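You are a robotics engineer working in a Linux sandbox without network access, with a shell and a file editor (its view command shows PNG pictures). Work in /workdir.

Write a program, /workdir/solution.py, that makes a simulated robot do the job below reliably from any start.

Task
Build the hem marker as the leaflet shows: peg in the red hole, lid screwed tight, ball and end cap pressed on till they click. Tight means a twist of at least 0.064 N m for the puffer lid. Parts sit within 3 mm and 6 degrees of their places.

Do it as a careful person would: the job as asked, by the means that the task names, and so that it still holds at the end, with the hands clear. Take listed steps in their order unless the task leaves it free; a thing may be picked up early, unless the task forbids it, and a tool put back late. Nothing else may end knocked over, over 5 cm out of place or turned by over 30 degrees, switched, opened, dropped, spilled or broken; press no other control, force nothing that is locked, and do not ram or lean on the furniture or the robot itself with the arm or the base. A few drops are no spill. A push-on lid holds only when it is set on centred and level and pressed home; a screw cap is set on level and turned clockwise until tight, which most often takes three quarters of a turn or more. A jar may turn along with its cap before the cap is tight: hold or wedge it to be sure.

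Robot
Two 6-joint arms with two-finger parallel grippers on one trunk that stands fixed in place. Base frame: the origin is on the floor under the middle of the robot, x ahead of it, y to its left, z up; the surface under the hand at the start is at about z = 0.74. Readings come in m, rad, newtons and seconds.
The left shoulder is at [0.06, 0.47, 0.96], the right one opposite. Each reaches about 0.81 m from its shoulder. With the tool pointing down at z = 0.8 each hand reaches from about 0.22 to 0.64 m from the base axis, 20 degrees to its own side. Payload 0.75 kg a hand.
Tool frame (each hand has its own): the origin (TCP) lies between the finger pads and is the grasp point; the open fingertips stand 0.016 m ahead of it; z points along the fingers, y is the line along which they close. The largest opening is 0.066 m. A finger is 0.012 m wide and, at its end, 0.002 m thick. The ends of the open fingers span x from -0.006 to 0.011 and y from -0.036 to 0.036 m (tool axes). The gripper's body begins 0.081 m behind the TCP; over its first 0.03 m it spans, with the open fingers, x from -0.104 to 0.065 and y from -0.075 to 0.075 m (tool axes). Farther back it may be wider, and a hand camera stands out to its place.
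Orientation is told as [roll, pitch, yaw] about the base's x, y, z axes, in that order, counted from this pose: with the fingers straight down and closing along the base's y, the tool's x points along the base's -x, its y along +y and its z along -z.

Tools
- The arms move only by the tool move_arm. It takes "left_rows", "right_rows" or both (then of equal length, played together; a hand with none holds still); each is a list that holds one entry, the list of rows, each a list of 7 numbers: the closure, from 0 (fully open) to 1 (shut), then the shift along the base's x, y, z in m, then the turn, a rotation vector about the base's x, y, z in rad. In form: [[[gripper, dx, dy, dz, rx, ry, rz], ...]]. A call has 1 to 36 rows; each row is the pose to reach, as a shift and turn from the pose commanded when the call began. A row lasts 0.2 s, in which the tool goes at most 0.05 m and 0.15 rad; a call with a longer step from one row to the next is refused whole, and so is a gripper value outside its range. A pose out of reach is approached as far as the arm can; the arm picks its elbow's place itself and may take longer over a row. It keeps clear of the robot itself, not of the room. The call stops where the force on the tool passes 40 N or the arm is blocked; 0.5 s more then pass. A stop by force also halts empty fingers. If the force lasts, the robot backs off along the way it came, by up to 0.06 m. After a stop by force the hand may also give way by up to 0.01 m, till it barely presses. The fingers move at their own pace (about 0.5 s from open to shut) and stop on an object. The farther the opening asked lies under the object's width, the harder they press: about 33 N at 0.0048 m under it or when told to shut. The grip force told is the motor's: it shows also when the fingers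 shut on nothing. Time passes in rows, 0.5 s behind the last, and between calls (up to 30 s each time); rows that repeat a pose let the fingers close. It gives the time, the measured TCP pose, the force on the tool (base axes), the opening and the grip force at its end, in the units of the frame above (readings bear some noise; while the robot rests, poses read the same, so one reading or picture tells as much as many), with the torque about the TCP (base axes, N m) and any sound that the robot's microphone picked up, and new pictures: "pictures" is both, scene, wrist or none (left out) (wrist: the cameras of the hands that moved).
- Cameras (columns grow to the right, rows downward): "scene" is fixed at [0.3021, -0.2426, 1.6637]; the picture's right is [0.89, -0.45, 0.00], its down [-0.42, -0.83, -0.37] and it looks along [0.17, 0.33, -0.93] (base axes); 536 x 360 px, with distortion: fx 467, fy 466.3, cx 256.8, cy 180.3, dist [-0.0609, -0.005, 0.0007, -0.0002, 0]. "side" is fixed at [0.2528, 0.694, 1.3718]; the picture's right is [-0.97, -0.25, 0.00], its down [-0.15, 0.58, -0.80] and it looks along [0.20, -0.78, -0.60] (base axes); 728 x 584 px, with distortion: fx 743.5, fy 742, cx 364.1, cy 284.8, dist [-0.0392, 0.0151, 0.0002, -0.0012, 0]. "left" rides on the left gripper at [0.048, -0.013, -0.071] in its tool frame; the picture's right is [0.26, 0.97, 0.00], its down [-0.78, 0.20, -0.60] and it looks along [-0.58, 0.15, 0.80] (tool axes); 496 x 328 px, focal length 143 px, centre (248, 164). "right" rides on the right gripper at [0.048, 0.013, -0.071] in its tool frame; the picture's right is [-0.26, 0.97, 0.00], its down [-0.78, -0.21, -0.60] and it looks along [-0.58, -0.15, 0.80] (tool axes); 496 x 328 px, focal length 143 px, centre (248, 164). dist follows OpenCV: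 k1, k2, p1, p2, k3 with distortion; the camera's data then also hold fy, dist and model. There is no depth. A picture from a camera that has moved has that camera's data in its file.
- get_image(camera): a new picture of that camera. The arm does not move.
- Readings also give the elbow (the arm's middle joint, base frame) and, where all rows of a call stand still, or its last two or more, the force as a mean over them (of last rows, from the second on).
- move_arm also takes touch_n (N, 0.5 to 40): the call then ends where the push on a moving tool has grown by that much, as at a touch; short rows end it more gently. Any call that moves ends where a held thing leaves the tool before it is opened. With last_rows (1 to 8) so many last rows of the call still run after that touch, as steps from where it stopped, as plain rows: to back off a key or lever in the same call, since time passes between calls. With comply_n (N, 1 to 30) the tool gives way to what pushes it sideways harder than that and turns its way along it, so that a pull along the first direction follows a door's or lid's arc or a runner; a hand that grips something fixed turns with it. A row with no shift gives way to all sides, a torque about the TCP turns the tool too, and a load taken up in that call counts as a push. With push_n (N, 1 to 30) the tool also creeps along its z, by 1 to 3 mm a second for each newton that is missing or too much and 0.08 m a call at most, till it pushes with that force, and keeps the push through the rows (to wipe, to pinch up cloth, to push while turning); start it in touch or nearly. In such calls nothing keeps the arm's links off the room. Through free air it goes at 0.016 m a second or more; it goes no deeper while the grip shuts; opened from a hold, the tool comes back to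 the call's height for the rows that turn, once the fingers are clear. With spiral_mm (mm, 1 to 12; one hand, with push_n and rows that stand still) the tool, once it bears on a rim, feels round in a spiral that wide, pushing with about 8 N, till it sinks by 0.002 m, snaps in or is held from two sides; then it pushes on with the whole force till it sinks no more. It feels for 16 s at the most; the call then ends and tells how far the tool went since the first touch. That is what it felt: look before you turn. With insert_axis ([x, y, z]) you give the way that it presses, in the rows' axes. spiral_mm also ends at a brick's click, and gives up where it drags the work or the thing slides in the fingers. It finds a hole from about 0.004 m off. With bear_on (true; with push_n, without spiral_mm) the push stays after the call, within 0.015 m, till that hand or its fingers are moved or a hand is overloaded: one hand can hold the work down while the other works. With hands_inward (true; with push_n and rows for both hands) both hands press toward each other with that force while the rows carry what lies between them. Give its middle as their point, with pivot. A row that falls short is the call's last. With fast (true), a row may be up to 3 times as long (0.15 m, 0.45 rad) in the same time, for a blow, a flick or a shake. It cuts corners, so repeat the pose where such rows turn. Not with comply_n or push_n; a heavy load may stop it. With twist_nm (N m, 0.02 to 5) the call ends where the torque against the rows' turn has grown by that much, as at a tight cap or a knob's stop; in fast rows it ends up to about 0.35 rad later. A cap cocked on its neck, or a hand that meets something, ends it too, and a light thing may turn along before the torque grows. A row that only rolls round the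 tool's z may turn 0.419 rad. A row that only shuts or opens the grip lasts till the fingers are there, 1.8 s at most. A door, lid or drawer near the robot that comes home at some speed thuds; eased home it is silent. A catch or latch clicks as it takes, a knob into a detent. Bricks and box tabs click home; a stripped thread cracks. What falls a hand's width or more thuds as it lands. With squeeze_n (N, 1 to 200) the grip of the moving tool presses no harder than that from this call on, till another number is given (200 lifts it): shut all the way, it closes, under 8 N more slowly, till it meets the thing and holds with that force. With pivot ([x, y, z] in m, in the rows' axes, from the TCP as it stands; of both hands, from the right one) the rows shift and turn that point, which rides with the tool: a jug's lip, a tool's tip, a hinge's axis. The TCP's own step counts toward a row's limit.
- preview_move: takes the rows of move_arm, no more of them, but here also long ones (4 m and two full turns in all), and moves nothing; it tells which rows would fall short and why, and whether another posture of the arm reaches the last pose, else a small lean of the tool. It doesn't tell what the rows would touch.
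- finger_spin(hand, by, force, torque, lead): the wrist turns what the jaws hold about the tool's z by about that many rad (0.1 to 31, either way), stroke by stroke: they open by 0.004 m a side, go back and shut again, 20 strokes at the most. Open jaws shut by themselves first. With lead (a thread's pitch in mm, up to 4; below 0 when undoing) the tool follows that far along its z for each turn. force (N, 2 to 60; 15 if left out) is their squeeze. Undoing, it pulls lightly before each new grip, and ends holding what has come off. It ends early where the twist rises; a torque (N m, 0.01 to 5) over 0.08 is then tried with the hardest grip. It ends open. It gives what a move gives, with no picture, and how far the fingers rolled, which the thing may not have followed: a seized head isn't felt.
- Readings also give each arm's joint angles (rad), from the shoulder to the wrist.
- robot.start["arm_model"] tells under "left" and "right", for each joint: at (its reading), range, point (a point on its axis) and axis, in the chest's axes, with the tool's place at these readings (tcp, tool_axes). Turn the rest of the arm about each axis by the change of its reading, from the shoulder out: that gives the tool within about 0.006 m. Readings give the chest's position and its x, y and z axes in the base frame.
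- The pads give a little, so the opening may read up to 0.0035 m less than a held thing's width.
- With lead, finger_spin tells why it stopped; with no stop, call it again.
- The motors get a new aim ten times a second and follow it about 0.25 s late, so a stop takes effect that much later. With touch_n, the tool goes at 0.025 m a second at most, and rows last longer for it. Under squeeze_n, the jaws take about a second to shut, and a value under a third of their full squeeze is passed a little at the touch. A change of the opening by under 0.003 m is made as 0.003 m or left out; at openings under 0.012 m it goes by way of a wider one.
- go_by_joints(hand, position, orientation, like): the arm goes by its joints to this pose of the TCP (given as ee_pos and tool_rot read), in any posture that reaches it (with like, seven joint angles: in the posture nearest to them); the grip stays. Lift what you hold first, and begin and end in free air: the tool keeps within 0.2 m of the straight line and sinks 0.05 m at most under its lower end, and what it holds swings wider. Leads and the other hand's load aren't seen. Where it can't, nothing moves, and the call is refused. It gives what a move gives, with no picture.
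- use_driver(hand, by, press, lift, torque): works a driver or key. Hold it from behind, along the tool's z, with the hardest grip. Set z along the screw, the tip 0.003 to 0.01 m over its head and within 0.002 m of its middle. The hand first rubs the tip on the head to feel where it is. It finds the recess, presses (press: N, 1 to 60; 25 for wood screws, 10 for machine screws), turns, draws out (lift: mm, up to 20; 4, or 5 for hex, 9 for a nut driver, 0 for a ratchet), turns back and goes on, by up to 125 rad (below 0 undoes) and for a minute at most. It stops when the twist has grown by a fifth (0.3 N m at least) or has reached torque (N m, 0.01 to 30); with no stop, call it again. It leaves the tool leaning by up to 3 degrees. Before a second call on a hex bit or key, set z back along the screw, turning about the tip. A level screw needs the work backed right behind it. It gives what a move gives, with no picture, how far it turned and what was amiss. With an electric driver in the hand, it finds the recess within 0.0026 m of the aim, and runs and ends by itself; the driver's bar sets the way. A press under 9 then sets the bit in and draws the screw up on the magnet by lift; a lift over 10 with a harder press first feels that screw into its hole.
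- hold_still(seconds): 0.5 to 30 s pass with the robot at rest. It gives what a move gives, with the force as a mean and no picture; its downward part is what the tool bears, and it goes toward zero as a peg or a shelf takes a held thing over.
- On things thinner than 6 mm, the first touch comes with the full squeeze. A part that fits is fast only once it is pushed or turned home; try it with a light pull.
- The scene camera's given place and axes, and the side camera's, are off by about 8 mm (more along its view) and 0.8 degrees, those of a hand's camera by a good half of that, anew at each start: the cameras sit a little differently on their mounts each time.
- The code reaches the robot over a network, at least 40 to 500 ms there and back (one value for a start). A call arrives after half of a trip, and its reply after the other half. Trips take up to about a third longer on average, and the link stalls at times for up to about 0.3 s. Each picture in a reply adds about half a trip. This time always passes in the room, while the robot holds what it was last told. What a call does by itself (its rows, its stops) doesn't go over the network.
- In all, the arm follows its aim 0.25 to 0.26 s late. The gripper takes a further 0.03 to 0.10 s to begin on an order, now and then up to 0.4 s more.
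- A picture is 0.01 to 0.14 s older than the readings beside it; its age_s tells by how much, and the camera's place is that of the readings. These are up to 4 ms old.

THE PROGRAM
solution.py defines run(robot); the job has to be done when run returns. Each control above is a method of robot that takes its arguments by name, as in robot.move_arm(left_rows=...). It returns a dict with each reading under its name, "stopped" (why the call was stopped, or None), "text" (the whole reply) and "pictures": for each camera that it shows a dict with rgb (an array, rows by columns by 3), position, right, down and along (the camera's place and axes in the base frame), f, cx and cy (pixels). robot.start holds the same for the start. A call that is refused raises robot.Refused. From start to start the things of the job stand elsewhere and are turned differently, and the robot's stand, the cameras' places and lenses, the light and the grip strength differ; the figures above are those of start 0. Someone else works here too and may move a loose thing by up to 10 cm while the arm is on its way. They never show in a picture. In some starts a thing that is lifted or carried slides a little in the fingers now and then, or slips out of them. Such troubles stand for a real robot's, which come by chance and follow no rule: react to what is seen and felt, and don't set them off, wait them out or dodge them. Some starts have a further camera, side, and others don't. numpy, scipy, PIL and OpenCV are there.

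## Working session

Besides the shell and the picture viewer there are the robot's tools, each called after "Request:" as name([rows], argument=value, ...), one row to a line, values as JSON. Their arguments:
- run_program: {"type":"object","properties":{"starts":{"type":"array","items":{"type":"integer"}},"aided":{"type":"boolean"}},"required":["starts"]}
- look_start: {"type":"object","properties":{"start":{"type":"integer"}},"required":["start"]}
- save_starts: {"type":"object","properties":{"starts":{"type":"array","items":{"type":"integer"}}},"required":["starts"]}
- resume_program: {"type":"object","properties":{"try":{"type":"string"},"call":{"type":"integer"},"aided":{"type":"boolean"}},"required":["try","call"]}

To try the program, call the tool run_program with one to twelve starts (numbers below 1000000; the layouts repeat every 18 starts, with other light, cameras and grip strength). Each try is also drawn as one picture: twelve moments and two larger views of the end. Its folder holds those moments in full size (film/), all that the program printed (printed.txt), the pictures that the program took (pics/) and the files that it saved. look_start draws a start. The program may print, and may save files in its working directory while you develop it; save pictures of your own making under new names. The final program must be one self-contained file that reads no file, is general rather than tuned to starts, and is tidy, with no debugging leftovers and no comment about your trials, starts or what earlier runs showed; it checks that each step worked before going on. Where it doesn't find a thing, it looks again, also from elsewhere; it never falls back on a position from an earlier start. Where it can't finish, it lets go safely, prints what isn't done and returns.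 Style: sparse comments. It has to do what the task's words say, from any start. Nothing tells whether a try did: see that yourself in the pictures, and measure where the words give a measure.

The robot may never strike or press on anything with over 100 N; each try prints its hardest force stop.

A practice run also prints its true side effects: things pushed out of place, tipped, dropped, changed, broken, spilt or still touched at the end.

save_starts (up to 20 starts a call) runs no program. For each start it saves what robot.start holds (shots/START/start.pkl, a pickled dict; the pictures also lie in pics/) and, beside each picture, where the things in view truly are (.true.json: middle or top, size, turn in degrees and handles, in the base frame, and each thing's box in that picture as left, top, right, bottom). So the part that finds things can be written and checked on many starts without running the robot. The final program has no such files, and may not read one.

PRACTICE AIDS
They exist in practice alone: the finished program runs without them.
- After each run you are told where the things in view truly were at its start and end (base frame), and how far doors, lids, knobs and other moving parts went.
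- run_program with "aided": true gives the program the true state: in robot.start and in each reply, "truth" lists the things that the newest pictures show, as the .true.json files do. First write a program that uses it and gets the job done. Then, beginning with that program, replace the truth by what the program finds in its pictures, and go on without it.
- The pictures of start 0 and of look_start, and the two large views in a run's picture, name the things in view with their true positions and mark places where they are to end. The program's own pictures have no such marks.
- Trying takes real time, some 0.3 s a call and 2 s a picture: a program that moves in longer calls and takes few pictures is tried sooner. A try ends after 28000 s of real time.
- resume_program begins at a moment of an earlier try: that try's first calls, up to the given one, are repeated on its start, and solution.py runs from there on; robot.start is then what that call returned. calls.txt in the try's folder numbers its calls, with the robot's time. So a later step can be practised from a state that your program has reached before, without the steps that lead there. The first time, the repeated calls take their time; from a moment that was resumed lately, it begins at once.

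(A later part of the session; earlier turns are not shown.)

```bash
cd /workdir && cat src/g_planning.py src/i_choices.py
```

```text
# ---------------------------------------------------------------- planning

class Ground:
    """The tables seen from above: where the green top lies, and how high unknown things beside it may stand."""
    CELL, CORNER = 4 * MM, np.array([0.0, -0.9])
    GRID = np.dstack([*(np.mgrid[0:250, 0:450] * CELL + CORNER[:, None, None]), np.full((250, 450), TABLE)])

    def __init__(self, view):
        self.green, self.bare = np.zeros((2,) + self.GRID.shape[:2], bool)
        self.add(view)

    def seen(self, view, image, height=0.0):
        Xc = apply(inv(view.camera.world()), self.GRID + EZ * height)
        uv = view.pixels(Xc)
        return sample(image, uv) * (view.inside(uv, 2) & (Xc[..., 2] > 0.03))

    def add(self, view):
        def patches(colour):
            mask = (self.seen(view, view.like(colour)) > 0.5).astype(np.uint8)
            return cv2.morphologyEx(mask, cv2.MORPH_OPEN, np.ones((5, 5)))

        _, label, stats, _ = cv2.connectedComponentsWithStats(patches('table') | self.green)
        if len(stats) < 2:
            raise Trouble('the green table is not in view')
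        self.green = label == 1 + np.argmax(stats[1:, cv2.CC_STAT_AREA])
        self.bare |= cv2.erode(patches('wood'), np.ones((3, 3))) > 0
        rim = cv2.convexHull(cv2.findNonZero(self.green.astype(np.uint8)))
        self.top = cv2.fillConvexPoly(np.zeros(label.shape, np.uint8), rim, 1) > 0
        self.inset = distance_transform_edt(self.top) * self.CELL
        x, y = self.GRID[..., 0], self.GRID[..., 1]
        unknown = (y < y[self.top].min()) & (x > x[self.top].min() - 0.03) & ~self.bare
        self.height = TABLE - 2.5 * MM + np.clip(3 * distance_transform_edt(unknown) * self.CELL - 0.02, 0, 0.125)
        self.height[(x < 0.2) & (np.abs(y) < 0.7)] = 0.88
        self.height[x > 0.78] = 1.3

    def cells(self, X):
        return ((X[..., :2] - self.CORNER) / self.CELL + 0.5).astype(int)

    def lookup(self, grid, X):
        cells = self.cells(X)
        return grid.take(np.ravel_multi_index((cells[..., 0], cells[..., 1]), grid.shape, mode='clip'))


class Room:
    """What an arm has to keep clear of."""

    def __init__(self, ground, bulks):
        self.ground, self.bulks = ground, bulks

    def distance(self, X):
        return np.minimum(X[..., 2] - self.ground.lookup(self.ground.height, X), self.beside(X))

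    def beside(self, X):
        flat = X.reshape(-1, 3)
        room = np.full(len(flat), 0.05)
        for bulk, T in self.bulks:
            corners = apply(T, bulk.corners)
            lo, hi = corners.min(0) - bulk.pad, corners.max(0) + bulk.pad
            near = np.nonzero((flat[:, 2] < hi[2]) & (flat[:, 2] > lo[2]))[0]
            for k in (1, 0):
                value = flat[near, k]
                near = near[(value > lo[k]) & (value < hi[k])]
            room[near] = np.minimum(room[near], bulk.distance(apply(inv(T), flat[near])))
        return room.reshape(X.shape[:-1])

    def clearance(self, arm, angles, width, load=None):
        """For each set of angles, how far the hand, its load and the forearm stay from everything."""
        points, margin, out = hand_points(0), HAND_MARGIN, []
        spread = np.r_[np.zeros(len(PALM_SKIN)), np.repeat([0.5, -0.5], len(FINGER_SKIN))]
        if load is not None:
            points, margin, spread = np.vstack([points, load]), *(np.pad(v, (0, len(load))) for v in (margin, spread))
        margin, width = np.r_[margin, np.full(len(FOREARM_SKIN), 0.01)], np.broadcast_to(width, len(angles))
        for k in range(0, len(angles), 200):
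            links = arm.hand.links(angles[k:k + 200]).swapaxes(-1, -2)
            local = points + np.multiply.outer(width[k:k + 200], np.outer(spread, EY))
            X = np.hstack([P @ links[:, j, :3, :3] + links[:, j, 3:, :3] for P, j in ((local, 6), (FOREARM_SKIN, 2))])
            out.append((self.distance(X) - margin).min(1))
        return np.concatenate(out + [np.zeros(0)])

    def judge(self, arm, ways, widths, caution):
        """The cost of short ways of the tool (..., poses, 4, 4), by reach and by room; widths are per pose."""
        angles, cost = arm.strain(ways, caution)
        steady = (np.abs(np.diff(angles, axis=-2)) < 1.3).all((-1, -2))
        cost = np.where(steady, (cost.max(-1) + cost[..., 0]) / 2, np.inf)
        widths, least = np.broadcast_to(widths, angles.shape[:-1]), np.full(cost.shape, np.inf)
        for k in range(ways.shape[-3]):
            alive = np.isfinite(cost) & (least > 0.5 * MM)
            least[alive] = np.minimum(least[alive], self.clearance(arm, angles[alive, k], widths[alive, k]))
        cost = cost + 1.5 * ramp(least, 9 * MM, 3 * MM) ** 2 + caution * ramp(least, 3.3 * MM, 0.5 * MM)
        return np.where(least > 0.5 * MM, cost, np.inf)

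    def hazard(self, arm, stops):
        """What speaks against carrying a load between any two sets of angles: its way, its height, the table's edge."""
        spots = arm.hand.tool(np.linspace(stops[:, None], stops, 8))[..., :3, 3]
        risk = 1 + 12 * ramp(self.ground.lookup(self.ground.inset, spots), 0.07, 0) + 3 * ramp(spots[..., 2] - TABLE, 0.06, 0.3)
        return (norm(np.diff(spots, axis=0)) * (risk[1:] + risk[:-1]) / 2).sum(0)

    def route(self, arm, goal, width):
        """Sets of angles that lead from where the arm is to the goal in straight, free steps, if there are any."""
        load = apply(arm.held.T, arm.held.kind.skin) if arm.held else None
        ends, rng = np.array([arm.hand.angles, goal]), np.random.default_rng(0)
        tools, room = arm.hand.tool(ends), self.clearance(arm, ends, width, load)
        if room[1] < -3 * MM:
            return None
        line = arm.hand.tool(np.linspace(*ends, 7)[1:-1])
        line[:, :3, 3] = np.linspace(*tools[:, :3, 3], 7)[1:-1]
        drawn = [shifted(T @ at(0, 0, -back), EZ * up * MM) for T in tools
                 for back, up in ((50, 0), (0, 50), (50, 50), (0, 110), (90, 90))]
        drawn, cost = arm.strain(np.vstack([drawn] + [shifted(line, EZ * up * MM) for up in (10, 50, 100)]))
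        raised = [end - np.eye(6)[1] * lift for end in ends for lift in (0.12, 0.3, 0.5)]
        mixed = ends[0] + (ends[1] - ends[0]) * rng.uniform(0, 1, (30, 6))
        mixed += rng.uniform([-0.4, -0.7, 0, 0, 0, 0], [0.4, 0, 0.6, 0, 0.3, 0], (30, 6))
        stops = np.vstack([drawn[cost < 5], raised, mixed, arm.hand.solve(arm.home)[0]])
        lo, hi = arm.kinematics.limits
        stops = stops[((stops > lo + 0.1) & (stops < hi - 0.1)).all(1) & (stops[:, 4] < 1.95)]
        stops = np.vstack([ends, stops[self.clearance(arm, stops, width, load) > 10 * MM]])
        length = norm((stops[:, None] - stops) * (0.55, 0.55, 0.4, 0.2, 0.25, 0.11))
        weight, tried = length + 0.05 + (self.hazard(arm, stops) if arm.held else 0), set()
        while True:
            total, before = dijkstra(weight, indices=0, return_predecessors=True)
            if np.isinf(total[1]):
                return None
            chain = [1]
            while chain[0]:
                chain.insert(0, before[chain[0]])
            for i, j in [edge for edge in zip(chain, chain[1:]) if edge not in tried]:
                tried |= {(i, j), (j, i)}
                angles = np.linspace(stops[i], stops[j], int(length[i, j] / (10 * MM)) + 3)
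                gone = norm(arm.hand.tool(angles)[:, None, :3, 3] - tools[:, :3, 3])
                needed = (room - 2.5 * MM + 0.12 * gone).min(1).clip(max=10 * MM)
                if (self.clearance(arm, angles, width, load) < needed).any():
                    weight[i, j] = weight[j, i] = np.inf
                    break
            else:
                return stops[chain]


# ---------------------------------------------------------------- choosing grasps and places

REGRASP = 2.5
NOTCH = 15 * DEG
SETTINGS = {'rule': [-EY], 'peg': [EZ, -EX], 'ball': [EZ, (-1, 0, 0.35)]}


class Mate:
    """A part's place on its host, how deep it goes from where its tip enters, and how it slumps and plays there."""

    def __init__(self, name, host, home, depth, play, tip=0, drop=0, slump=(0, 0, 0), clicks=False):
        self.name, self.host, self.home, self.play, self.clicks = name, host, home, play, clicks
        self.depth, self.drop, self.tip, self.way = depth * MM, drop * MM, EZ * tip * MM, EZ if tip else -EZ
        self.slump = turned(np.eye(4), np.array(slump) * DEG, apply(home, EZ * play[2] * MM))

    def pose(self, out):
        return self.home @ frame(-self.way * out)


MATES = [Mate('rule', 'foot', at(-20, 0, 5.2), 33.8, ((0.2, 0.2, 0.4), (0.7, 0.7, 0.8), 17)),
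         Mate('peg', 'rule', at(0, -23.9, 74.1) @ about(0, -np.pi / 2), 24.2, ((0.3, 0.3, 1.2), 2, 24),
              tip=42.3, slump=(4.5, 0, 0)),
         Mate('slider', 'rule', at(0, 0, 78.1), 112.2, ((0.2, 0.2, 0.7), (0.8, 1, 1), 20), slump=(0, 1, 0)),
         Mate('puffer', 'slider', at(58.1, 0, 3.2), 16.1, ((0.3, 0.3, 0.4), (0.7, 0.7, 1.3), 3)),
         Mate('cartridge', 'puffer', at(0, 0, 8), 35.4, ((0.5, 0.5, 0.6), 1.2, 20), drop=7),
         Mate('lid', 'puffer', at(0, 0, 34.8), 8.6, ((0.2, 0.2, 0.6), 0.7, 5), drop=4.5),
         Mate('ball', 'lid', at(0, 0, 20.2), 7.8, ((0.2, 0.2, 1), 1, 5), clicks=True),
         Mate('cap', 'rule', at(0, 0, 191), 7, ((0.2, 0.2, 1), 1, 5), clicks=True)]
PEG, POKES = MATES[1], list(make_pokes())


def opening(width):
    return np.minimum(width + 14 * MM, FULL_WIDTH)


def tools_of(grasps):
    return np.array([g.T for g in grasps]), np.array([g.width for g in grasps]), np.array([g.cost for g in grasps])


class Planner(Workshop):
    setbacks = 0

    def pick_costs(self, arm, part, poses, grasps):
        """The cost of taking up or setting down a part, for each pose and grasp."""
        local, width, extra = tools_of(grasps)
        G = poses[..., None, :, :] @ local
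        slant = np.abs(G[..., 2, 1])
        level = slant < 0.2 + 0.65 * part.kind.slants.max()
        cost, G = np.full(level.shape, np.inf), G[level]
        ways = np.stack([G, G @ at(0, 0, -45), G @ at(0, 0, -20), shifted(G, EZ * 0.03)], 1)
        width = np.broadcast_to(opening(width), level.shape)[level][:, None]
        cost[level] = self.room(without=[part]).judge(arm, ways, width, grasps[0].caution)
        return cost + extra + slant

    def fit_costs(self, arm, mate, grasps):
        """The cost of fitting a part, for each turn about its axis and grasp; and the turns."""
        part, host = self.parts[mate.name], self.parts[mate.host].world()
        local, width, extra = tools_of(grasps)
        spins = about(2, -np.arange(0, 2 * np.pi - 0.01, NOTCH if part.kind.round else 7))
        G = spins[:, None] @ local
        last = host @ mate.pose(mate.drop)
        ways = [last @ G, last @ G @ at(0, 0, -40), host @ mate.pose(mate.depth + 0.02) @ G,
                host @ mate.pose(mate.depth / 2 + mate.drop) @ G]
        cost = self.room(without=[part]).judge(arm, np.stack(ways, 2), (width + 9 * MM)[:, None], grasps[0].caution)
        lean = np.arccos(np.clip(local[:, :3, 2] @ mate.way, -1, 1))
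        return cost + extra + np.where([g.fits for g in grasps], 0.4 * lean, np.inf), spins

    def choose_touch(self, mate, grasps):
        """The cost, arm, turn and grasp for handling a part in its place."""
        options = [(arm, *self.fit_costs(arm, mate, grasps)) for arm in self.arms]
        arm, costs, spins = min(options, key=lambda option: option[1].min())
        k, g = np.unravel_index(costs.argmin(), costs.shape)
        return costs.min(), arm, spins[k], grasps[g]

    def choose_stroke(self, grasps):
        """The cost, arm and grasp for turning the lid, the turn to start from and the stroke's span."""
        lid, (local, width, extra) = self.parts['lid'], tools_of(grasps)
        G = lid.world() @ about(2, -NOTCH * np.arange(24))[:, None] @ local
        lean, options = np.arccos(np.clip(-local[:, 2, 2], -1, 1)), []
        for arm in self.arms:
            ways = np.stack([G, G @ at(0, 0, -40), shifted(G, -EZ * 4 * MM)], 2)
            cost = self.room(without=[lid]).judge(arm, ways, (width + 10 * MM)[:, None], grasps[0].caution)
            angles = arm.hand.solve(G)[0]
            cost = np.where(np.abs(np.roll(angles, -1, 0) - angles).max(-1) < 0.8, cost + extra + lean, np.inf)
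            worst = np.maximum.accumulate([np.roll(cost, -k, 0) for k in range(9)])
            total = worst + np.array([np.inf] * 2 + [6 / k - 0.6 for k in range(2, 9)])[:, None, None]
            span, start, g = np.unravel_index(total.argmin(), total.shape)
            options.append((total.min(), arm, grasps[g], -start * NOTCH, span * NOTCH))
        return min(options, key=lambda option: option[0])

    def leeway(self, part, poses):
        """How far a part stays from other things and from the table's edge, for poses in which it lies alike."""
        ground, taken = self.ground, np.zeros(self.ground.top.shape, np.uint8)
        for bulk, T in self.room(without=[part]).bulks:
            cv2.fillConvexPoly(taken, cv2.convexHull(ground.cells(apply(T, bulk.corners))[:, ::-1].astype(np.int32)), 1)
        free = np.minimum(distance_transform_edt(taken == 0) * ground.CELL, ground.inset - 0.012)
        skin = part.kind.skin[thinned(apply(poses[0], part.kind.skin)[:, :2], 0.02)]
        corners = part.kind.bulk.corners[ConvexHull(apply(poses[0], part.kind.bulk.corners)[:, :2]).vertices]
        points = np.vstack([skin] + [corners + (np.roll(corners, 1, 0) - corners) * t for t in np.arange(4) / 4])
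        return np.concatenate([ground.lookup(free, points @ T[:, :3, :3].swapaxes(1, 2) + T[:, None, :3, 3]).min(1)
                               for T in np.array_split(poses, len(poses) // 2000 + 1)])

    def places(self, part):
        """Where a part might be put: groups of poses that look alike, and what speaks against each."""
        kind, rng, found = part.kind, np.random.default_rng(self.setbacks), []
        usual = [kind.rest(up) for up in SETTINGS.get(part.name, [EZ])]
        for rest in kind.rests if self.setbacks else usual:
            poses = about(2, rng.uniform(0, 2 * np.pi, 3000)) @ shifted(rest, -apply(rest, kind.bulk.centre) * (1, 1, 0))
            poses = shifted(poses, rng.normal((0.42, 0, 0), (0.08, 0.15, 0), (3000, 3)))
            room = self.leeway(part, poses)
            count = max(12000 // (len(kind.alike(rest)) * len(kind.grasps)), 14) * min(1 + self.setbacks, 3)
            use = np.nonzero(room > 0.012)[0][:count]
            if len(use):
                cost = ramp(room[use], 0.03, 0.012) + ramp(kind.steadiness(rest), 0.5, 0.1)
                cost += 2 * all(rest is not one for one in usual)
                found.append((np.array([kind.alike(T) for T in poses[use]]), cost))
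        return found

    def prospects(self, part, fits):
        """The places with the cost of going on from each, and the cost of finishing by each arm and grasp."""
        places = self.places(part)
        if not places:
            return [], fits
        groups, costs = zip(*places)
        handle = {arm: np.vstack([self.pick_costs(arm, part, poses, part.kind.grasps).min(1) for poses in groups])
                  for arm in self.arms}
        for _ in range(3):
            value = REGRASP + np.concatenate(costs) + np.min([(handle[arm] + fits[arm]).min(1) for arm in self.arms], axis=0)
            fits = {arm: np.minimum(fits[arm], (handle[arm] + value[:, None]).min(0)) for arm in self.arms}
        return list(zip(groups, np.split(value, np.cumsum([len(cost) for cost in costs])))), fits

    def finishing(self, mate):
        return {arm: self.fit_costs(arm, mate, self.parts[mate.name].kind.grasps)[0].min(0) for arm in self.arms}

    def choose_pick(self, mate):
        """The cheapest arm, pose and grasp with which to begin bringing a part to its place."""
        part = self.parts[mate.name]
        poses = part.kind.alike(part.world())
        picks, fits = {arm: self.pick_costs(arm, part, poses, part.kind.grasps) for arm in self.arms}, self.finishing(mate)
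        if min((picks[arm] + fits[arm]).min() for arm in self.arms) > REGRASP + 1.5:
            fits = self.prospects(part, fits)[1]
        arm = min(self.arms, key=lambda arm: (picks[arm] + fits[arm]).min())
        total = picks[arm] + fits[arm]
        k, g = np.unravel_index(total.argmin(), total.shape)
        return total.min(), arm, poses[k], part.kind.grasps[g]

    def choose_place(self, arm, mate):
        """The cost of going on by way of the table with what an arm holds, and the place for that."""
        options = [(np.inf, None)]
        for groups, value in self.prospects(arm.held, self.finishing(mate))[0]:
            total = self.pick_costs(arm, arm.held, groups, [arm.hold()])[..., 0] + np.minimum(value, 50)[:, None]
            options.append((total.min(), groups[np.unravel_index(total.argmin(), total.shape)]))
        return min(options, key=lambda option: option[0])

    def outlook(self, site, mates):
        """Roughly the cost of the remaining steps with the foot standing at a site."""
        memory, total = self.belief.memory(), 0.0
        self.parts['foot'].put(site)
        for mate in mates:
            part = self.parts[mate.name]
            if part.known and not part.parent:
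                ups = np.vstack([part.kind.alike(part.kind.rest(up))[:, 2, :3] for up in SETTINGS.get(part.name, [EZ])])
                grasps = [g for g in part.kind.grasps
                          if ((ups @ g.T[:3, 2] < -0.45) & (np.abs(ups @ g.T[:3, 1]) < 0.2)).any()][::3]
                poses = part.kind.alike(part.world(), 9)
                picks = np.array([self.pick_costs(arm, part, poses, grasps).min(0) for arm in self.arms])
                fits = np.array([self.fit_costs(arm, mate, grasps)[0].min(0) for arm in self.arms])
                total += min((picks + fits).min(), picks.min() + fits.min() + REGRASP + 1, 60 if mate is mates[0] else 25)
            part.parent, part.T, part.known = self.parts[mate.host], mate.home, True
            if part.name == 'lid':
                total += min(self.choose_stroke(part.kind.grasps[::2])[0], 25)
            if mate is next((one for one in mates if one not in MATES[:2])):
                total += min(self.choose_touch(PEG, POKES)[0], 25)
        self.belief.recall(memory)
        return total

    def drags(self, poses):
        """The cost of dragging the foot between poses in one go, and the arm and grasp for each."""
        foot, xy, yaw = self.parts['foot'], poses[:, :2, 3], np.arctan2(poses[:, 1, 0], poses[:, 0, 0])
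        riders = Room(self.ground, [(p.kind.bulk, p.world()) for p in self.parts.values()
                                    if p is not foot and p.rides_on(foot)])
        grasps = [g for g in foot.kind.grasps if g.T[2, 2] < -0.45 and all(
            (riders.beside(apply(foot.world() @ g.T @ at(0, 0, -back), hand_points(width))) - HAND_MARGIN).min() > 3 * MM
            for back, width in ((0, g.width), (0, g.width + 0.02), (25, g.width + 0.02), (45, g.width + 0.02)))]
        if not grasps:
            raise Trouble('no way to take hold of the foot')
        handle = np.hstack([self.pick_costs(arm, foot, poses, grasps) for arm in self.arms]).astype(np.float32)
        angles = np.hstack([arm.hand.solve(poses[:, None] @ tools_of(grasps)[0])[0] for arm in self.arms]).astype(np.float32)
        i, j = np.nonzero(np.triu((norm(xy[:, None] - xy) < 0.09) & (np.abs(wrap(yaw[:, None] - yaw)) < 70 * DEG), 1))
        t = np.arange(1, 6)[:, None] / 6
        between = about(2, yaw[i] + t * wrap(yaw[j] - yaw[i]))
        between[..., :3, 3] = poses[i, :3, 3] + t[..., None] * (poses[j, :3, 3] - poses[i, :3, 3])
        room = self.leeway(foot, np.vstack([poses[:1], between.reshape(-1, 4, 4)]))
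        least, effort = room[1:].reshape(5, -1).min(0), np.maximum(handle[i], handle[j])
        for joint, most in ((3, 1.2), (5, 2.0)):
            effort[np.abs(angles[i, :, joint] - angles[j, :, joint]) > most] = np.inf
        cost, means = np.full((2, len(poses), len(poses)), np.inf)
        passable = least >= min(room[0], 7 * MM)
        cost[i, j] = cost[j, i] = np.where(passable, 1.5 + 0.5 * effort.min(1) + ramp(least, 0.016, 0.007), np.inf)
        means[i, j] = means[j, i] = effort.argmin(1)
        return cost, lambda a, b: (self.arms[int(means[a, b]) // len(grasps)], grasps[int(means[a, b]) % len(grasps)])

    def choose_drag(self, mates, site=None):
        """Where the foot had best stand, and the arm, grasp and goal of the first drag on the way there, if any."""
        foot, rng = self.parts['foot'], np.random.default_rng(self.setbacks)
        poses = about(2, rng.uniform(0, 2 * np.pi, 9000))
        shifts = rng.normal(size=(9000, 3)) * rng.uniform(0.01, 0.12, (9000, 1)) * (1, 1, 0)
        poses = shifted(poses, foot.world()[:3, 3] + shifts)
        poses = poses[self.leeway(foot, poses) > 0.011]
        poses = poses[np.sort(thinned(poses[:, :2, [0, 3]].reshape(-1, 4), (0.25, 0.025, 0.25, 0.025)))]
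        poses = np.array([foot.world(), foot.world() if site is None else site, *poses[:450]])
        cost, means = self.drags(poses)
        total, before = dijkstra(cost, indices=0, return_predecessors=True)
        best = 1
        if site is None or np.isinf(total[1]):
            yaw, cup = np.arctan2(poses[:, 1, 0], poses[:, 0, 0]), poses[:, :3] @ (0.038, 0, 0, 1)
            guess = 0.4 * total + np.min([5 * ramp(norm((cup - arm.kinematics.shoulder)[:, :2]), 0.59, 0.69)
                                          + 5 * ramp(np.abs(wrap(yaw - mid * DEG)), 0.3, 1.6)
                                          for arm, mid in zip(self.arms, (-180, -105))], axis=0)
            guess += sum(1.5 * ramp(norm((cup - part.centre())[:, :2]), 0.13, 0.06)
                         for part in self.loose() if part is not foot)
            options, guess[:2] = [(self.outlook(poses[0], mates), 0)], np.inf
            while len(options) < 8 and np.isfinite(guess).any():
                k = guess.argmin()
                options.append((1 + 0.7 * total[k] + self.outlook(poses[k], mates), k))
                guess[norm(poses[:, :3, 3] - poses[k, :3, 3]) / 0.05 + np.abs(wrap(yaw - yaw[k])) / 0.5 < 1] = np.inf
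            best = min(options)[1]
        first = best
        while before[first] > 0:
            first = before[first]
        return poses[best], (*means(0, first), poses[first]) if best else None

    def vantages(self, eye, site, room, nearest):
        """Some free poses from which a hand looks at a site, each with its angles and strain."""
        yaw, lean, roll = self.rng.uniform((-np.pi, 0, -np.pi), (np.pi, 1.7, np.pi), (3000, 3)).T
        aside = about(2, np.zeros(3000))
        aside[:, :3, 3] = -self.rng.uniform((-0.06, -0.03, nearest), (0.055, 0.03, 0.1), (3000, 3))
        poses = frame(site) @ about(2, yaw) @ about(1, -lean) @ frame(R=DOWN) @ about(2, roll) @ aside
        stances, strain = eye.strain(poses)
        poses, stances, strain = (v[strain < 1.2] for v in (poses, stances, strain))
        free = room.clearance(eye, stances, FULL_WIDTH) > 0.6 * nearest
        return list(zip(poses[free], stances[free], strain[free]))[:45]

    def sight(self, arm):
        return Sight(self.lenses[arm.side], arm.camera, self.bodies(arm.camera))

    def choose_closeup(self, part):
        """The arm and pose that show most of a loose part."""
        memory, options = self.belief.memory(), [(np.inf, None, None)]
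        for arm in self.arms:
            for T, q, cost in self.vantages(arm, part.centre(), self.room(), 0.05):
                arm.hand.arrive(arm.hand.reading(q))
                length = sum(outline.weight.sum() for outline in self.sight(arm).outlines(only=(part,)))
                options.append((0.3 * cost - np.log(1 + length), arm, T))
                self.belief.recall(memory)
        return min(options, key=lambda option: option[0])[1:]

    def choose_lookout(self, arm, mate, spin):
        """A pose from which the other hand best sees how a held part stands to its host."""
        eye, part, host, memory = self.other(arm), arm.held, self.parts[mate.host], self.belief.memory()
        outs = np.r_[mate.depth + 2 * MM, np.linspace(mate.depth + 0.02, mate.drop, int(mate.depth / 0.016) + 2)]
        tools = [host.world() @ mate.pose(out) @ spin @ inv(part.T) for out in outs]
        angles = arm.hand.solve(np.array(tools + [tools[-1] @ at(0, 0, -40)]))[0]
        site = apply(host.world() @ mate.pose(mate.depth), mate.tip)
        room = Room(self.ground, self.room().bulks + [bulk for q in angles for bulk in arm.bulks(q)])
        vantages = self.vantages(eye, site, room, 0.02)
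        arm.hand.arrive(arm.hand.reading(angles[0]))
        for node in (part, host):
            node.loosen(node.play(1.5, 1.5))
        start, options = self.belief.memory(), [(np.inf, None)]
        for T, q, cost in vantages:
            eye.hand.arrive(eye.hand.reading(q))
            outlines = [outline for a in self.arms for outline in self.sight(a).outlines(only=(part, host))]
            for outline in outlines:
                outline.trust = outline.weight * np.where(outline.rim, 1, 0.3)
            G = part.twist(site) - host.twist(site)
            cover = self.belief.settle(outlines, [9] * len(outlines), np.zeros(len(self.belief.cover)))
            options.append((np.log(np.diag(G @ cover @ G.T) @ (1, 1, 1, 3e-4, 3e-4, 3e-4)) + 0.3 * cost, T))
            self.belief.recall(start)
        self.belief.recall(memory)
        return min(options, key=lambda option: option[0])[1]
```

```bash
cd /workdir && cat src/h_workshop.py
```

```text
# ---------------------------------------------------------------- moving and looking

class Workshop:
    """The robot with what it believes of the things on the table."""

    def __init__(self, robot):
        self.robot, self.belief, start = robot, Belief(), robot.start
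        self.arms = [Arm(self.belief, start, side) for side in ('left', 'right')]
        self.cameras = {arm.side: arm.camera for arm in self.arms}
        self.cameras['scene'] = Camera(self.belief, camera_pose(start['pictures']['scene']), 9, 0.7)
        self.lenses = start['pictures']
        self.parts = {name: Part(self.belief, name, kind) for name, kind in make_kinds().items()}
        self.ground, self.views, self.rng = None, [], np.random.default_rng(0)

    def other(self, arm):
        return self.arms[arm is self.arms[0]]

    def room(self, arm=None, without=()):
        """The surroundings of an arm; with none given, the table and its things alone."""
        bulks = [(part.kind.bulk, part.world()) for part in self.parts.values()
                 if part.placed() and not any(map(part.rides_on, [*without, *(a.hand for a in self.arms)]))]
        return Room(self.ground, bulks + (self.other(arm).bulks() if arm else []))

    def note(self, reply, driven, free=True):
        for arm in self.arms:
            arm.note(reply, arm is driven, free or arm is not driven)
        if driven.held and any(sound in reply['text'] for sound in ('click', 'snap')):
            driven.held.clicked = True
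        return reply

    def play(self, arm, aims, rest=1, free=True, **options):
        """Sends aims as rows, in as many calls as it takes, unless one is stopped."""
        path = [arm.aim]
        for aim in aims:
            steps = 1
            while arm.stride(np.linspace(path[-1], aim, steps + 1)).max() > 1:
                steps += 1
            path += list(np.linspace(path[-1], aim, steps + 1)[1:])
        path = path[1:] + path[-1:] * rest
        while True:
            rows = np.array([offset(arm.kinematics.tool(arm.aim), T) for T in arm.kinematics.tool(path[:36])])
            rows = rows[np.maximum.accumulate(norm(rows[:, 3:])) < 2.2]
            order = {arm.side + '_rows': [[[float(arm.closure), *row] for row in rows.tolist()]]}
            reply = self.robot.move_arm(**order, **options)
            if 'out of reach' in reply['text']:
                reply = {**reply, 'stopped': reply['stopped'] or 'out of reach'}
            arm.aim, path = path[len(rows) - 1], path[len(rows):]
            self.note(reply, arm, free)
            if arm.held and arm.width < arm.grasp.width / 2:
                self.lose(arm)
            if reply['stopped'] or not path:
                return reply

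    def let_go(self, arm):
        part, arm.held = arm.held, None
        part.attach(None)

    def lose(self, arm):
        part = arm.held
        self.let_go(arm)
        part.known, part.sure, part.lying = False, False, None
        self.grip(arm, arm.grasp.width)
        raise Trouble(f'the {part.name} slipped out of the fingers')

    def anchor(self, arm, aim):
        """Sets the aim outright: rows only shift it, and a stop leaves it unknown."""
        like = np.zeros(7)
        like[JOINTS] = arm.kinematics.sign * (aim - arm.kinematics.zero)
        reply = self.robot.go_by_joints(hand=arm.side, like=like.tolist(), **told_pose(arm.kinematics.tool(aim)))
        arm.aim, arm.adrift = aim, False
        self.note(reply, arm, False)

    def follow(self, arm, path, **options):
        if arm.adrift:
            self.relax(arm)
        reply = self.play(arm, arm.aims_along(path), **options)
        if reply['stopped'] and options.get('free', True):
            raise Trouble(f'the {arm.side} arm was stopped: {reply["stopped"]}')
        return reply

    def travel(self, arm, T, width=None, pace=0.75):
        """Goes to a pose by a free way; if there is none, later choices shun that pose."""
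        if width is not None:
            self.spread(arm, width)
        goal, reach = arm.hand.solve(T)
        stops = self.room(arm).route(arm, goal, max(arm.width, width or 0)) if reach < 0.595 and arm.allows(goal) else None
        if stops is None:
            arm.shunned.append(goal)
            raise Trouble(f'no free way for the {arm.side} arm')
        self.follow(arm, np.vstack([arm.eased(pair, pace) for pair in zip(stops, stops[1:])]))

    def spread(self, arm, width):
        """Sets the opening of empty fingers, after moving away if they would meet something."""
        room = self.room(arm).clearance(arm, np.tile(arm.hand.angles, (9, 1)), np.linspace(arm.width, width, 9))
        if room.min() < min(room[0] - 2 * MM, 6 * MM):
            self.park(arm)
        if width < arm.width - 15 * MM:
            self.grip(arm, width)
        arm.closure = np.clip(1 - width / FULL_WIDTH, 0, 1)

    def glide(self, arm, T, pace=0.15, **options):
        """Goes to a pose in a straight line."""
        line = np.vstack([arm.hand.angles, arm.hand.follow([blend(arm.hand.T, T, t) for t in np.linspace(0, 1, 13)[1:]])])
        if np.abs(np.diff(line, axis=0)).max() > 0.6 or not arm.allows(line[1:]):
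            arm.shunned.append(line[-1])
            raise Trouble(f'no straight way for the {arm.side} arm')
        return self.follow(arm, arm.eased(line, pace), **options)

    def grip(self, arm, width, rest=3, **options):
        arm.closure = np.clip(1 - width / FULL_WIDTH, 0, 1)
        return self.play(arm, arm.aim[None], rest, False, **options)

    def relax(self, arm):
        aim = arm.hand.q + arm.band(arm.hand.q).mean(0)
        if arm.adrift:
            with suppress(self.robot.Refused):
                return self.anchor(arm, aim)
        self.play(arm, [aim], free=False)

    def lean(self, arm, aim):
        return self.play(arm, arm.eased([arm.aim, aim], 0.2), 3, False)

    def park(self, arm):
        if norm(offset(arm.hand.T, arm.home)[:3]) > 0.05 and not arm.held:
            self.travel(arm, arm.home)

    def bodies(self, camera):
        found = [Body(part.kind.shape, part, fitted=bool(part.kind.grasps)) for part in self.parts.values() if part.placed()]
        return found + [body for arm in self.arms for body in arm.screens(arm.camera is camera)]

    def view(self, name):
        table = self.ground.GRID[self.ground.green][::7] if self.ground else Ground.GRID[95:140:2, 175:275:2].reshape(-1, 3)
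        camera = self.cameras[name]
        return View(self.robot.get_image(camera=name)['pictures'][name], camera, self.bodies(camera), table)

    def look(self, *names):
        """Corrects the belief by new pictures, and searches them for what is not where it was."""
        for part in self.parts.values():
            if part.seat:
                part.rattle(0.7)
        self.views = [self.view(name) for name in names]
        memory = self.belief.memory()
        self.refit()
        lost = [part for part in self.loose()
                if part.known and self.seen(part)[0] < 0.55 and self.seen(part)[1] > part.kind.bulk.radius * 600]
        if lost:
            self.belief.recall(memory)
            for part in lost:
                part.known = False
            self.refit()
        self.find_missing()
        self.confirm()

    def confirm(self):
        for part in self.loose():
            quality, length = self.seen(part)
            part.sure |= part.known and quality > 0.75 and length > 30

    def verify(self, part, play, *cameras):
        """Looks at a part and, unless it fits well, searches a wider play for it; returns how well it fits."""
        before = self.belief.memory()
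        self.look(*cameras)

        def search():
            self.belief.recall(before)
            tried = []
            for part.T in part.T @ part.kind.swings:
                tried.append((hunt(self.views, part, play, 2000 // len(part.kind.swings) + 200), part.T))
            part.T = max(tried, key=lambda one: one[0])[1]
            part.loosen(play / 5)

        return self.improve(part, search)

    def reconsider(self, part):
        """Unless a loose part fits the last pictures well, tries whether it lies in another way."""
        def search():
            part.lying = None
            self.find(part)

        self.improve(part, search)
        self.confirm()

    def improve(self, part, search):
        match, memory, outlines = self.match(part), self.belief.memory(), self.outlines
        if match < 0.8:
            search()
            self.refit()
            if self.match(part) < match + 0.1:
                self.belief.recall(memory)
                self.outlines = outlines
                self.assume(part, part.known)
        return self.seen(part)[0]

    def loose(self):
        return [self.parts[name] for name in SEARCH_ORDER if not self.parts[name].parent]

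    def refit(self):
        for view in self.views:
            view.bodies = self.bodies(view.camera)
        self.outlines = self.belief.fit(self.views)

    def seen(self, part):
        """How well a part's outlines met the last pictures, and how long they are."""
        mine = [outline for outline in self.outlines if outline.body.node is part]
        weights = np.array([outline.weight.sum() for outline in mine])
        return (weights @ [outline.quality() for outline in mine] / weights.sum(), weights.sum()) if mine else (0.0, 0.0)

    def match(self, part):
        """How well its outlines met the last pictures, less for patches of its colour that it leaves unexplained."""
        spill, area = 0.0, 1.0
        for view in self.views:
            own = view.covered([body for body in view.bodies if body.node is part])
            near = distance_transform_edt(1 - own) < 0.25 * np.sqrt(own.sum())
            spill, area = spill + (view.like(part.kind.colour) * view.unexplained())[near].sum(), area + own.sum()
        return self.seen(part)[0] - min(2 * spill / area, 0.2)

    # ---- finding things

    def survey(self):
        for arm in self.arms:
            self.anchor(arm, arm.kinematics.solve(arm.home)[0])
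        self.views = [self.view('scene')]
        self.ground = Ground(self.views[0])
        self.find_leaflet(self.views[0])
        self.find_missing()
        for arm in self.arms:
            for k, T in enumerate(self.lookouts(arm)[:2]):
                self.travel(arm, T)
                if k == 0:
                    self.calibrate(arm)
                self.look(arm.side)
            self.park(arm)
        self.overview()
        self.ground = Ground(self.views[0])
        self.find_leaflet(self.views[0])
        self.locate(self.parts['rule'])
        self.parts['rest'].put(self.parts['rule'].world() @ at(0, 20, 95) @ about(0, np.pi / 2))
        self.parts['rest'].known = True

    def overview(self):
        """Looks from above with the free hands out of the way, and searches anew for what is in doubt."""
        for arm in self.arms:
            self.park(arm)
        for part in self.loose():
            part.known &= part.sure
        self.look('scene')

    def locate(self, part):
        """Looks from the hands for a part that the overview did not show."""
        for arm in self.arms:
            for T in self.lookouts(arm):
                if part.known or arm.held:
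                    break
                if self.room().clearance(arm, arm.hand.solve(T[None])[0], FULL_WIDTH) > 0.01:
                    with suppress(Trouble):
                        self.park(self.other(arm))
                        self.travel(arm, T, FULL_WIDTH)
                        self.look(arm.side)
        if not part.known:
            raise Trouble(f'the {part.name} is not to be seen')

    @staticmethod
    def lookouts(arm):
        side = np.sign(arm.home[1, 3])
        return [frame((x, y * side, z), turn(EZ * yaw * side) @ turn(-EY * lean) @ DOWN) for x, y, z, yaw, lean in (
            (0.36, 0.17, 0.93, -0.3, 0.0), (0.47, 0.24, 0.9, -1.5, 0.3),
            (0.42, 0.1, 0.9, 0.5, 0.1), (0.42, 0.12, 0.9, -2.2, -0.3))]

    def calibrate(self, arm):
        """Finds how the hand's camera sits from how it shows the fingers."""
        views = []
        for width in (20 * MM, 42 * MM, FULL_WIDTH):
            self.grip(arm, width, 4)
            views.append(self.view(arm.side))
            views[-1].bodies = [Body(shape, arm.hand, T, grow=0) for side, (bulk, T) in zip((1, -1), arm.fingers())
                                for shape in (bulk.shape, screw_holes(side))]
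        axes = arm.hand.T[:3, :3]
        hunt(views, arm.camera, arm.camera.play((10, 10, 15), 0, axes), 4000)
        for view in views:
            view.bodies[0].fitted = view.bodies[2].fitted = False
        hunt(views, arm.camera, arm.camera.play((3, 3, 5), 0, axes), 5000)
        for view in views:
            view.bodies[0].fitted = view.bodies[2].fitted = True
        arm.camera.loosen(arm.camera.play(0.5, 0.25), afresh=True)
        holes = [outline.quality() for outline in self.belief.fit(views) if isinstance(outline.shape[0], Mark)]
        arm.camera.loosen(arm.camera.play((0.3, 0.3, 0.4 if sum(holes) > 3.5 else 3), 0.05, arm.camera.world()[:3, :3]))

    def find_leaflet(self, view):
        leaflet, ground = self.parts['leaflet'], self.ground
        x, y = ground.GRID[..., 0], ground.GRID[..., 1]
        paper = ground.seen(view, view.like('white')) > 0.5
        paper &= (x > x[ground.top].min() + 0.18) & (y > y[ground.top].min()) & (y < y[ground.top].max() - 0.01)
        paper = cv2.morphologyEx(paper.astype(np.uint8), cv2.MORPH_CLOSE, np.ones((3, 3)))
        _, label, stats, _ = cv2.connectedComponentsWithStats(paper)
        if len(stats) < 2:
            return
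        paper = label == 1 + np.argmax(stats[1:, cv2.CC_STAT_AREA])
        edge = x[np.argmax(paper.sum(1) * ground.CELL > 0.2), 0]
        ends = np.percentile(y[paper & (np.abs(x - edge - 0.012) < 0.01)], (1, 99))
        leaflet.put(frame((edge, ends.mean(), TABLE)))
        leaflet.known, bodies = True, view.bodies
        view.bodies = [Body(leaflet.kind.shape, leaflet)] + [body for body in bodies if body.node is not leaflet]
        hunt([view], leaflet, leaflet.play((15, 30, 0), (0, 0, 3)))
        view.bodies[0].fitted = False

    def find_missing(self):
        found = [part for part in self.loose() if not part.known and self.find(part)]
        if any([self.turn_about(part) for part in self.loose() if part.known and len(part.kind.twins)]) or found:
            self.refit()
        for part in found:
            part.sure |= self.views[0].camera is self.cameras['scene'] and self.seen(part)[0] > 0.6

    def details(self, part, T):
        """How plainly the part's coloured details show where a pose puts them."""
        outlines = [Outline(view, part.kind.details, T) for view in self.views]
        return sum(outline.slide(4) * ramp(outline.weight.sum(), 0, 10) for outline in outlines)

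    def turn_about(self, part):
        """Takes a twin pose if the details show there rather than where they should."""
        if part.proof > 1.5:
            return False
        own, *twins = [self.details(part, T) for T in (part.T, *part.T @ part.kind.twins)]
        part.proof += own - max(twins)
        if part.proof > -0.15:
            return False
        part.T, part.proof = part.T @ part.kind.twins[np.argmax(twins)], -part.proof
        part.loosen(part.sliding(6, 3), afresh=True)
        return True

    def guesses(self, view, kind, rest):
        """Poses on the table at which a part's outline fits patches of its colour, with how well."""
        middle, eye, found = apply(rest, kind.weight_centre), view.camera.world()[:3, 3], []
        size = (sum(getattr(piece, 'volume', 0) for piece in kind.shape) ** (1 / 3)) / self.ground.CELL
        top = self.ground.seen(view, view.like(kind.colour) * view.unexplained(), middle[2] - TABLE) * self.ground.top
        if kind.bulk.radius > 0.08:
            blobs = cv2.GaussianBlur(top, (0, 0), 1.5 * size) * 3
        else:
            blobs = cv2.GaussianBlur(top, (0, 0), 0.4 * size) - 0.6 * cv2.GaussianBlur(top, (0, 0), 1.2 * size)
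        peaks = np.argwhere((blobs == cv2.dilate(blobs, np.ones((7, 7)))) & (blobs > max(0.08, 0.45 * blobs.max())))
        turns = 1 if kind.round and abs(rest[2, 2]) > 0.99 else int(np.clip(kind.bulk.radius / (2.2 * MM), 16, 40))
        for i, j in sorted(peaks, key=lambda peak: -blobs[tuple(peak)])[:3]:
            spot = np.r_[self.ground.GRID[i, j, :2], middle[2]]
            scale = view.f[0] / norm(spot - eye)
            for T in frame(spot) @ about(2, np.arange(turns) * 2 * np.pi / turns) @ shifted(rest, -middle):
                outline = Outline(view, kind.shape, T)
                score = outline.slide(max(3, scale * (6 * MM + 0.2 * kind.bulk.radius)))
                if score > 0.1:
                    uv = view.project(spot) + outline.target[0] - outline.uv[0]
                    ray = view.camera.world()[:3, :3] @ np.r_[(uv - view.c) / view.f, 1]
                    found.append((score, shifted(T, eye + ray * (spot[2] - eye[2]) / ray[2] - spot)))
        return sorted(found, key=lambda guess: -guess[0])

    def trials(self, part, poses):
        """Fits each pose that could lie on the table to the colours; returns the scores and poses."""
        room, kind, tried = self.room(without=[part]), part.kind, []
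        for T in poses:
            middle, beside = apply(T, kind.weight_centre), room.beside(apply(T, kind.skin)).min()
            afloat = self.parts['rest'].known and min(apply(T, kind.bulk.corners)[:, 2].min() - TABLE, beside) > 9 * MM
            clear = room.beside(middle) > 0 and beside > -8 * MM
            if clear and not afloat and self.ground.lookup(self.ground.inset, middle) > 6 * MM:
                part.put(T)
                tried.append((hunt(self.views, part, part.sliding(6, 9) * (1, 1, 0, 0, 0, 1), 300), part.T))
        return tried

    def merit(self, part, T):
        """How well the edges and the details would fit."""
        memory = self.belief.memory()
        self.settle_on(part, T)
        self.refit()
        merit = self.match(part) + (0.5 * self.details(part, part.T) / len(self.views) if len(part.kind.twins) else 0)
        self.belief.recall(memory)
        return merit

    @staticmethod
    def settle_on(part, T):
        part.put(T)
        part.loosen(part.sliding(25, 8), afresh=True)
        if part.name == 'ball' or part.lying is None:
            part.loosen(part.play((0, 0, 1.5 * (part.name == 'rule')), 3, pivot=apply(T, part.kind.weight_centre)))

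    def find(self, part):
        """Searches the last pictures for a loose part: where it was, lying as it lay, or lying in any way."""
        before, tried = part.T, []
        for rests, handicap in ([part.kind.rests[0] if part.lying is None else part.lying], 0), (part.kind.rests, 0.1):
            if part.lying is None or max([score for score, _ in tried] + [0]) < 0.45:
                self.assume(part, False)
                poses = [T for view in self.views for rest in rests
                         for _, T in self.guesses(view, part.kind, rest)[:3 + 2 // len(rests)]]
                self.assume(part, True)
                scored = self.trials(part, poses if handicap else poses + [before])
                tried += [(score - handicap * bool(tried) - 0.25 * (T[2, 2] < -0.7), T) for score, T in scored]
        tried, rivals = sorted(tried, key=lambda one: -one[0]), []
        for score, T in tried:
            if score > max(0.22, tried[0][0] - 0.12) and all(part.kind.apart(T, other) for _, other in rivals):
                rivals.append((score, T))
        if len(rivals) > 1:
            rivals = sorted(rivals[:4], key=lambda one: -one[0] - self.merit(part, one[1]))
        part.T, part.known = before, bool(rivals)
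        if rivals and part.kind.apart(rivals[0][1], before):
            self.settle_on(part, rivals[0][1])
            part.sure, part.proof = False, 0.0
        elif rivals:
            part.loosen(part.sliding(5, 4))
        return part.known

    def assume(self, part, known):
        part.known = known
        for view in self.views:
            view.bodies = self.bodies(view.camera)


SEARCH_ORDER = ('foot', 'rule', 'ball', 'puffer', 'slider', 'lid', 'cartridge', 'cap', 'peg')
```

```bash
cd /workdir && cat src/j_skills.py
```

```text
# ---------------------------------------------------------------- handling

class Fitter(Planner):
    site = None

    def holder(self, part):
        return next((arm for arm in self.arms if arm.held is part), None)

    def take(self, arm, part, T, grasp):
        part.put(T)
        self.park(self.other(arm))
        self.travel(arm, T @ grasp.T @ at(0, 0, -45), min(grasp.width + 26 * MM, FULL_WIDTH))
        for back in (45, 18):
            if back < 45:
                self.glide(arm, part.world() @ grasp.T @ at(0, 0, -back), pace=0.3)
            self.look(arm.side)
            if part in self.loose() and part.known:
                self.reconsider(part)
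            change = gap(T, part.world())
            if not part.known or norm(change[:3]) > 0.02 or norm(change[3:]) > 0.3:
                raise Trouble(f'the {part.name} is not where it was')
        arm.closure = 1 - opening(grasp.width) / FULL_WIDTH
        self.glide(arm, part.world() @ grasp.T, rest=2, free=False)
        self.grip(arm, 0, squeeze_n=200)
        if abs(arm.width + 1.5 * MM + part.kind.give - grasp.width) > 4 * MM + part.kind.give / 2:
            self.withdraw(arm, opening(max(grasp.width, arm.width)))
            part.loosen(part.sliding(8, 15))
            grasp.cost += 0.4
            raise Trouble(f'the grip on the {part.name} missed')
        arm.held, arm.grasp, arm.source, part.seat = part, grasp, arm.hand.T, None
        part.attach(arm.hand)
        self.centre(arm)
        part.loosen(part.play((1.2, 0.4, 1.2), (1, 3, 1), arm.hand.T[:3, :3], apply(part.world(), grasp.point)), afresh=True)

    def pick(self, arm, part, T, grasp):
        self.take(arm, part, T, grasp)
        self.glide(arm, shifted(arm.hand.T, EZ * 0.03), pace=0.25)
        self.check_hold(arm)

    @staticmethod
    def centre(arm):
        """Moves the held part as the closing fingers do."""
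        part, grasp = arm.held, arm.grasp
        point = apply(part.T, grasp.point)
        if not part.kind.round:
            part.T = turned(part.T, rotvec(swing(part.T[:3, :3] @ grasp.T[:3, 1], EY)), point)
        part.T = shifted(part.T, -EY * point[1])

    def check_hold(self, arm, *cameras):
        """Finds anew how the part sits in the fingers."""
        part, axes = arm.held, arm.hand.T[:3, :3]
        part.loosen(part.play((0.8, 0.15, 0.8), (0.3, 2, 0.3), axes, apply(part.world(), arm.grasp.point)))
        self.verify(part, part.play((10, 0.5, 10), (2, 35, 2), axes, arm.hand.T[:3, 3]), arm.side, *cameras)

    def withdraw(self, arm, width):
        self.grip(arm, width)
        self.glide(arm, arm.hand.T @ at(0, 0, -42), pace=0.25)

    def put(self, arm, T):
        """Lays the held part down at a pose or, with none given, where it was taken."""
        part = arm.held

        def tool():
            if T is not None:
                return T @ inv(part.T)
            back = arm.source @ part.T
            return shifted(arm.source, EZ * max((part.kind.laid(back) - back)[2, 3], 0))

        self.park(self.other(arm))
        self.travel(arm, shifted(tool(), EZ * 0.03))
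        self.check_hold(arm)
        self.glide(arm, shifted(tool(), -EZ * MM), rest=2, free=False)
        self.leave(arm)

    def drag(self, arm, grasp, T):
        foot = self.parts['foot']
        self.take(arm, foot, foot.world(), grasp)
        goal, hand = T @ inv(foot.T), arm.hand
        try:
            self.glide(arm, goal, pace=0.3, free=False)
            for _ in range(2):
                miss = offset(hand.T, goal)
                if not arm.adrift and (norm(miss[:2]) > 3 * MM or abs(miss[5]) > 3 * DEG):
                    level = shifted(turned(hand.T, EZ * miss[5], hand.T[:3, 3]), miss[:3] * (1, 1, 0))
                    self.lean(arm, arm.aim + hand.follow([level])[0] - hand.angles)
        finally:
            if arm.held:
                self.relax(arm)
                self.leave(arm)

    def site_foot(self, mate):
        """Drags the foot to where the remaining steps can be reached."""
        foot, mates, site = self.parts['foot'], MATES[MATES.index(mate):], None
        self.locate(foot)
        for _ in range(7):
            site, drag = self.choose_drag(mates, site)
            if not drag:
                break
            self.parts['peg'].rocked |= self.parts['slider'].done
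            self.drag(*drag)
            self.locate(foot)
            if self.outlook(foot.world(), mates) < self.outlook(site, mates) + 1.5:
                break
            if not foot.kind.apart(site, foot.world()):
                site = None
        self.site = foot.world()

    def leave(self, arm):
        """Lets go of a part that touches the table."""
        part = arm.held
        self.let_go(arm)
        T = part.world()
        rest = part.kind.rest(T[2, :3] if not part.kind.round else (-np.hypot(*T[2, :2]), 0, T[2, 2]))
        rolls = part.kind.round and abs(rest[2, 2]) <= 0.99
        up = np.r_[unit(T[2, :2]) * -rest[2, 0], rest[2, 2]] if rolls else rest[2, :3]
        T = turned(T, rotvec(swing(T[:3, :3] @ up, EZ)), part.centre())
        part.lying = T if (T - part.kind.laid(T))[2, 3] > 8 * MM else part.kind.laid(T)
        part.put(part.lying)
        part.loosen(part.sliding(3, 5), afresh=True)
        if part.kind.round and abs(rest[2, 2]) < 0.9:
            part.loosen(part.play(0, 4, pivot=apply(part.world(), part.kind.weight_centre)))
        self.withdraw(arm, opening(arm.grasp.width))
        self.look(arm.side)

    def set_down(self, arm):
        part = arm.held
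        if self.height(part) < 4 * MM:
            return self.leave(arm)
        with suppress(Trouble):
            self.put(arm, self.choose_place(arm, next(mate for mate in MATES if mate.name == part.name))[1])
        if arm.held:
            self.put(arm, None)

    def lower(self, arm):
        """Sinks until the held part touches something, and lets go there."""
        self.glide(arm, shifted(arm.hand.T, -EZ * self.height(arm.held)), free=False, touch_n=8)
        self.leave(arm)

    @staticmethod
    def height(part):
        return apply(part.world(), part.kind.bulk.corners)[:, 2].min() - TABLE

    def require(self, cost, what):
        if np.isinf(cost):
            self.site = None
            raise Trouble(f'no way to {what}')

    def scrutinise(self, part):
        """Looks at a loose part from close by, to tell how it lies."""
        arm, T = self.choose_closeup(part)
        if arm:
            self.park(self.other(arm))
            self.travel(arm, T, FULL_WIDTH)
            self.look(arm.side)
            if part.known:
                self.reconsider(part)
            self.locate(part)

    def fetch(self, mate):
        part, foot = self.parts[mate.name], self.parts['foot']
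        self.overview()
        self.locate(foot)
        if norm(gap(self.site, foot.world())[:3]) > 0.015:
            return self.site_foot(mate)
        self.locate(part)
        if self.setbacks:
            self.scrutinise(part)
        cost, arm, T, grasp = self.choose_pick(mate)
        if np.isinf(cost) and part.lying is None:
            part.lying, part.sure = part.kind.rests[0], False
        self.require(cost, f'take the {part.name}')
        self.pick(arm, part, T, grasp)

    def deliver(self, arm, mate):
        """Takes a held part to its place, or lays it down where it can be taken better."""
        foot = self.parts['foot']
        if not (foot.known and foot.sure):
            self.overview()
            self.locate(foot)
        costs, spins = self.fit_costs(arm, mate, [arm.hold()])
        cost, T = self.choose_place(arm, mate) if costs.min() > REGRASP + 0.5 else (np.inf, None)
        if cost + arm.held.regrasps < costs.min():
            arm.held.regrasps += 1
            return self.put(arm, T)
        self.require(costs.min(), f'go on with the {mate.name}')
        Fitting(self, arm, mate, spins[costs.argmin()]).carry_out()

    def press_on(self, mate):
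        """Looks again at a part that stopped short of its place, and takes hold of it anew if need be."""
        part = self.parts[mate.name]
        cost, arm, spin, grasp = self.choose_touch(mate, part.kind.grasps)
        self.require(cost, f'take hold of the {part.name} again')
        fitting = Fitting(self, arm, mate, spin)
        self.park(self.other(arm))
        self.travel(arm, fitting.pose(fitting.out()) @ grasp.T @ at(0, 0, -45), opening(grasp.width))
        if not fitting.inspect():
            self.take(arm, part, fitting.pose(fitting.out()), grasp)
            fitting.carry_out()

    def push_peg(self):
        """Pushes the peg home again: the slider on it works it outwards whenever it is rocked."""
        peg = self.parts['peg']
        cost, arm, spin, poke = self.choose_touch(PEG, POKES)
        self.require(cost, 'reach the peg')
        fitting = Fitting(self, arm, PEG, spin)

        def tool(out):
            return peg.parent.world() @ PEG.slump @ PEG.pose(out * MM) @ spin @ poke.T

        self.park(self.other(arm))
        self.travel(arm, tool(30), 0)
        self.look(arm.side)
        self.glide(arm, tool(12), pace=0.25)
        self.look(arm.side)
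        for force in (1.5, 2.5, 3.5):
            self.glide(arm, tool(0), free=False)
            self.lean(arm, arm.aim + arm.lead(force * fitting.way(), fitting.tip()))
            self.glide(arm, tool(14))
            peg.loosen(peg.play((0, 0, 1.5), 0, peg.world()[:3, :3]))
            self.look(arm.side)
            if fitting.out() < 1.5 * MM:
                break
        peg.done, peg.rocked = fitting.out() < 2.8 * MM, False
        self.glide(arm, tool(30), pace=0.3)

    def advance(self, mate):
        part, peg = self.parts[mate.name], self.parts['peg']
        if self.holder(part):
            self.deliver(self.holder(part), mate)
        elif self.site is None:
            self.overview()
            self.site_foot(mate)
        elif peg.rocked:
            self.push_peg()
        elif part.parent is not self.parts[mate.host]:
            self.fetch(mate)
        elif part.seat and part.name == 'lid':
            Screwing(self, mate).carry_out()
        else:
            self.press_on(mate)

    def complete(self, mate):
        part, troubles, self.setbacks = self.parts[mate.name], 0, 0
        for arm in self.arms:
            arm.shunned = []
        for _ in range(50):
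            if part.done and not self.parts['peg'].rocked or self.setbacks > 10:
                break
            try:
                if troubles > 1 and self.holder(part):
                    self.set_down(self.holder(part))
                    troubles = 0
                self.advance(mate)
            except (Trouble, self.robot.Refused) as trouble:
                print(trouble)
                troubles, self.setbacks = troubles + 1, self.setbacks + 1
                if self.setbacks % 4 == 0:
                    self.site = None
                for arm in self.arms:
                    arm.adrift |= not arm.held
        return part.done

    def build(self):
        self.survey()
        for mate in MATES:
            if not self.complete(mate):
                break

    def finish(self):
        for arm in self.arms:
            for put_away in (self.set_down, self.lower):
                with suppress(Trouble, self.robot.Refused):
                    if arm.held:
                        put_away(arm)
            with suppress(Trouble, self.robot.Refused):
                self.park(arm)
        undone = [mate.name for mate in MATES if not self.parts[mate.name].done]
        print('not done: ' + ', '.join(undone) if undone else 'the hem marker is built')
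```

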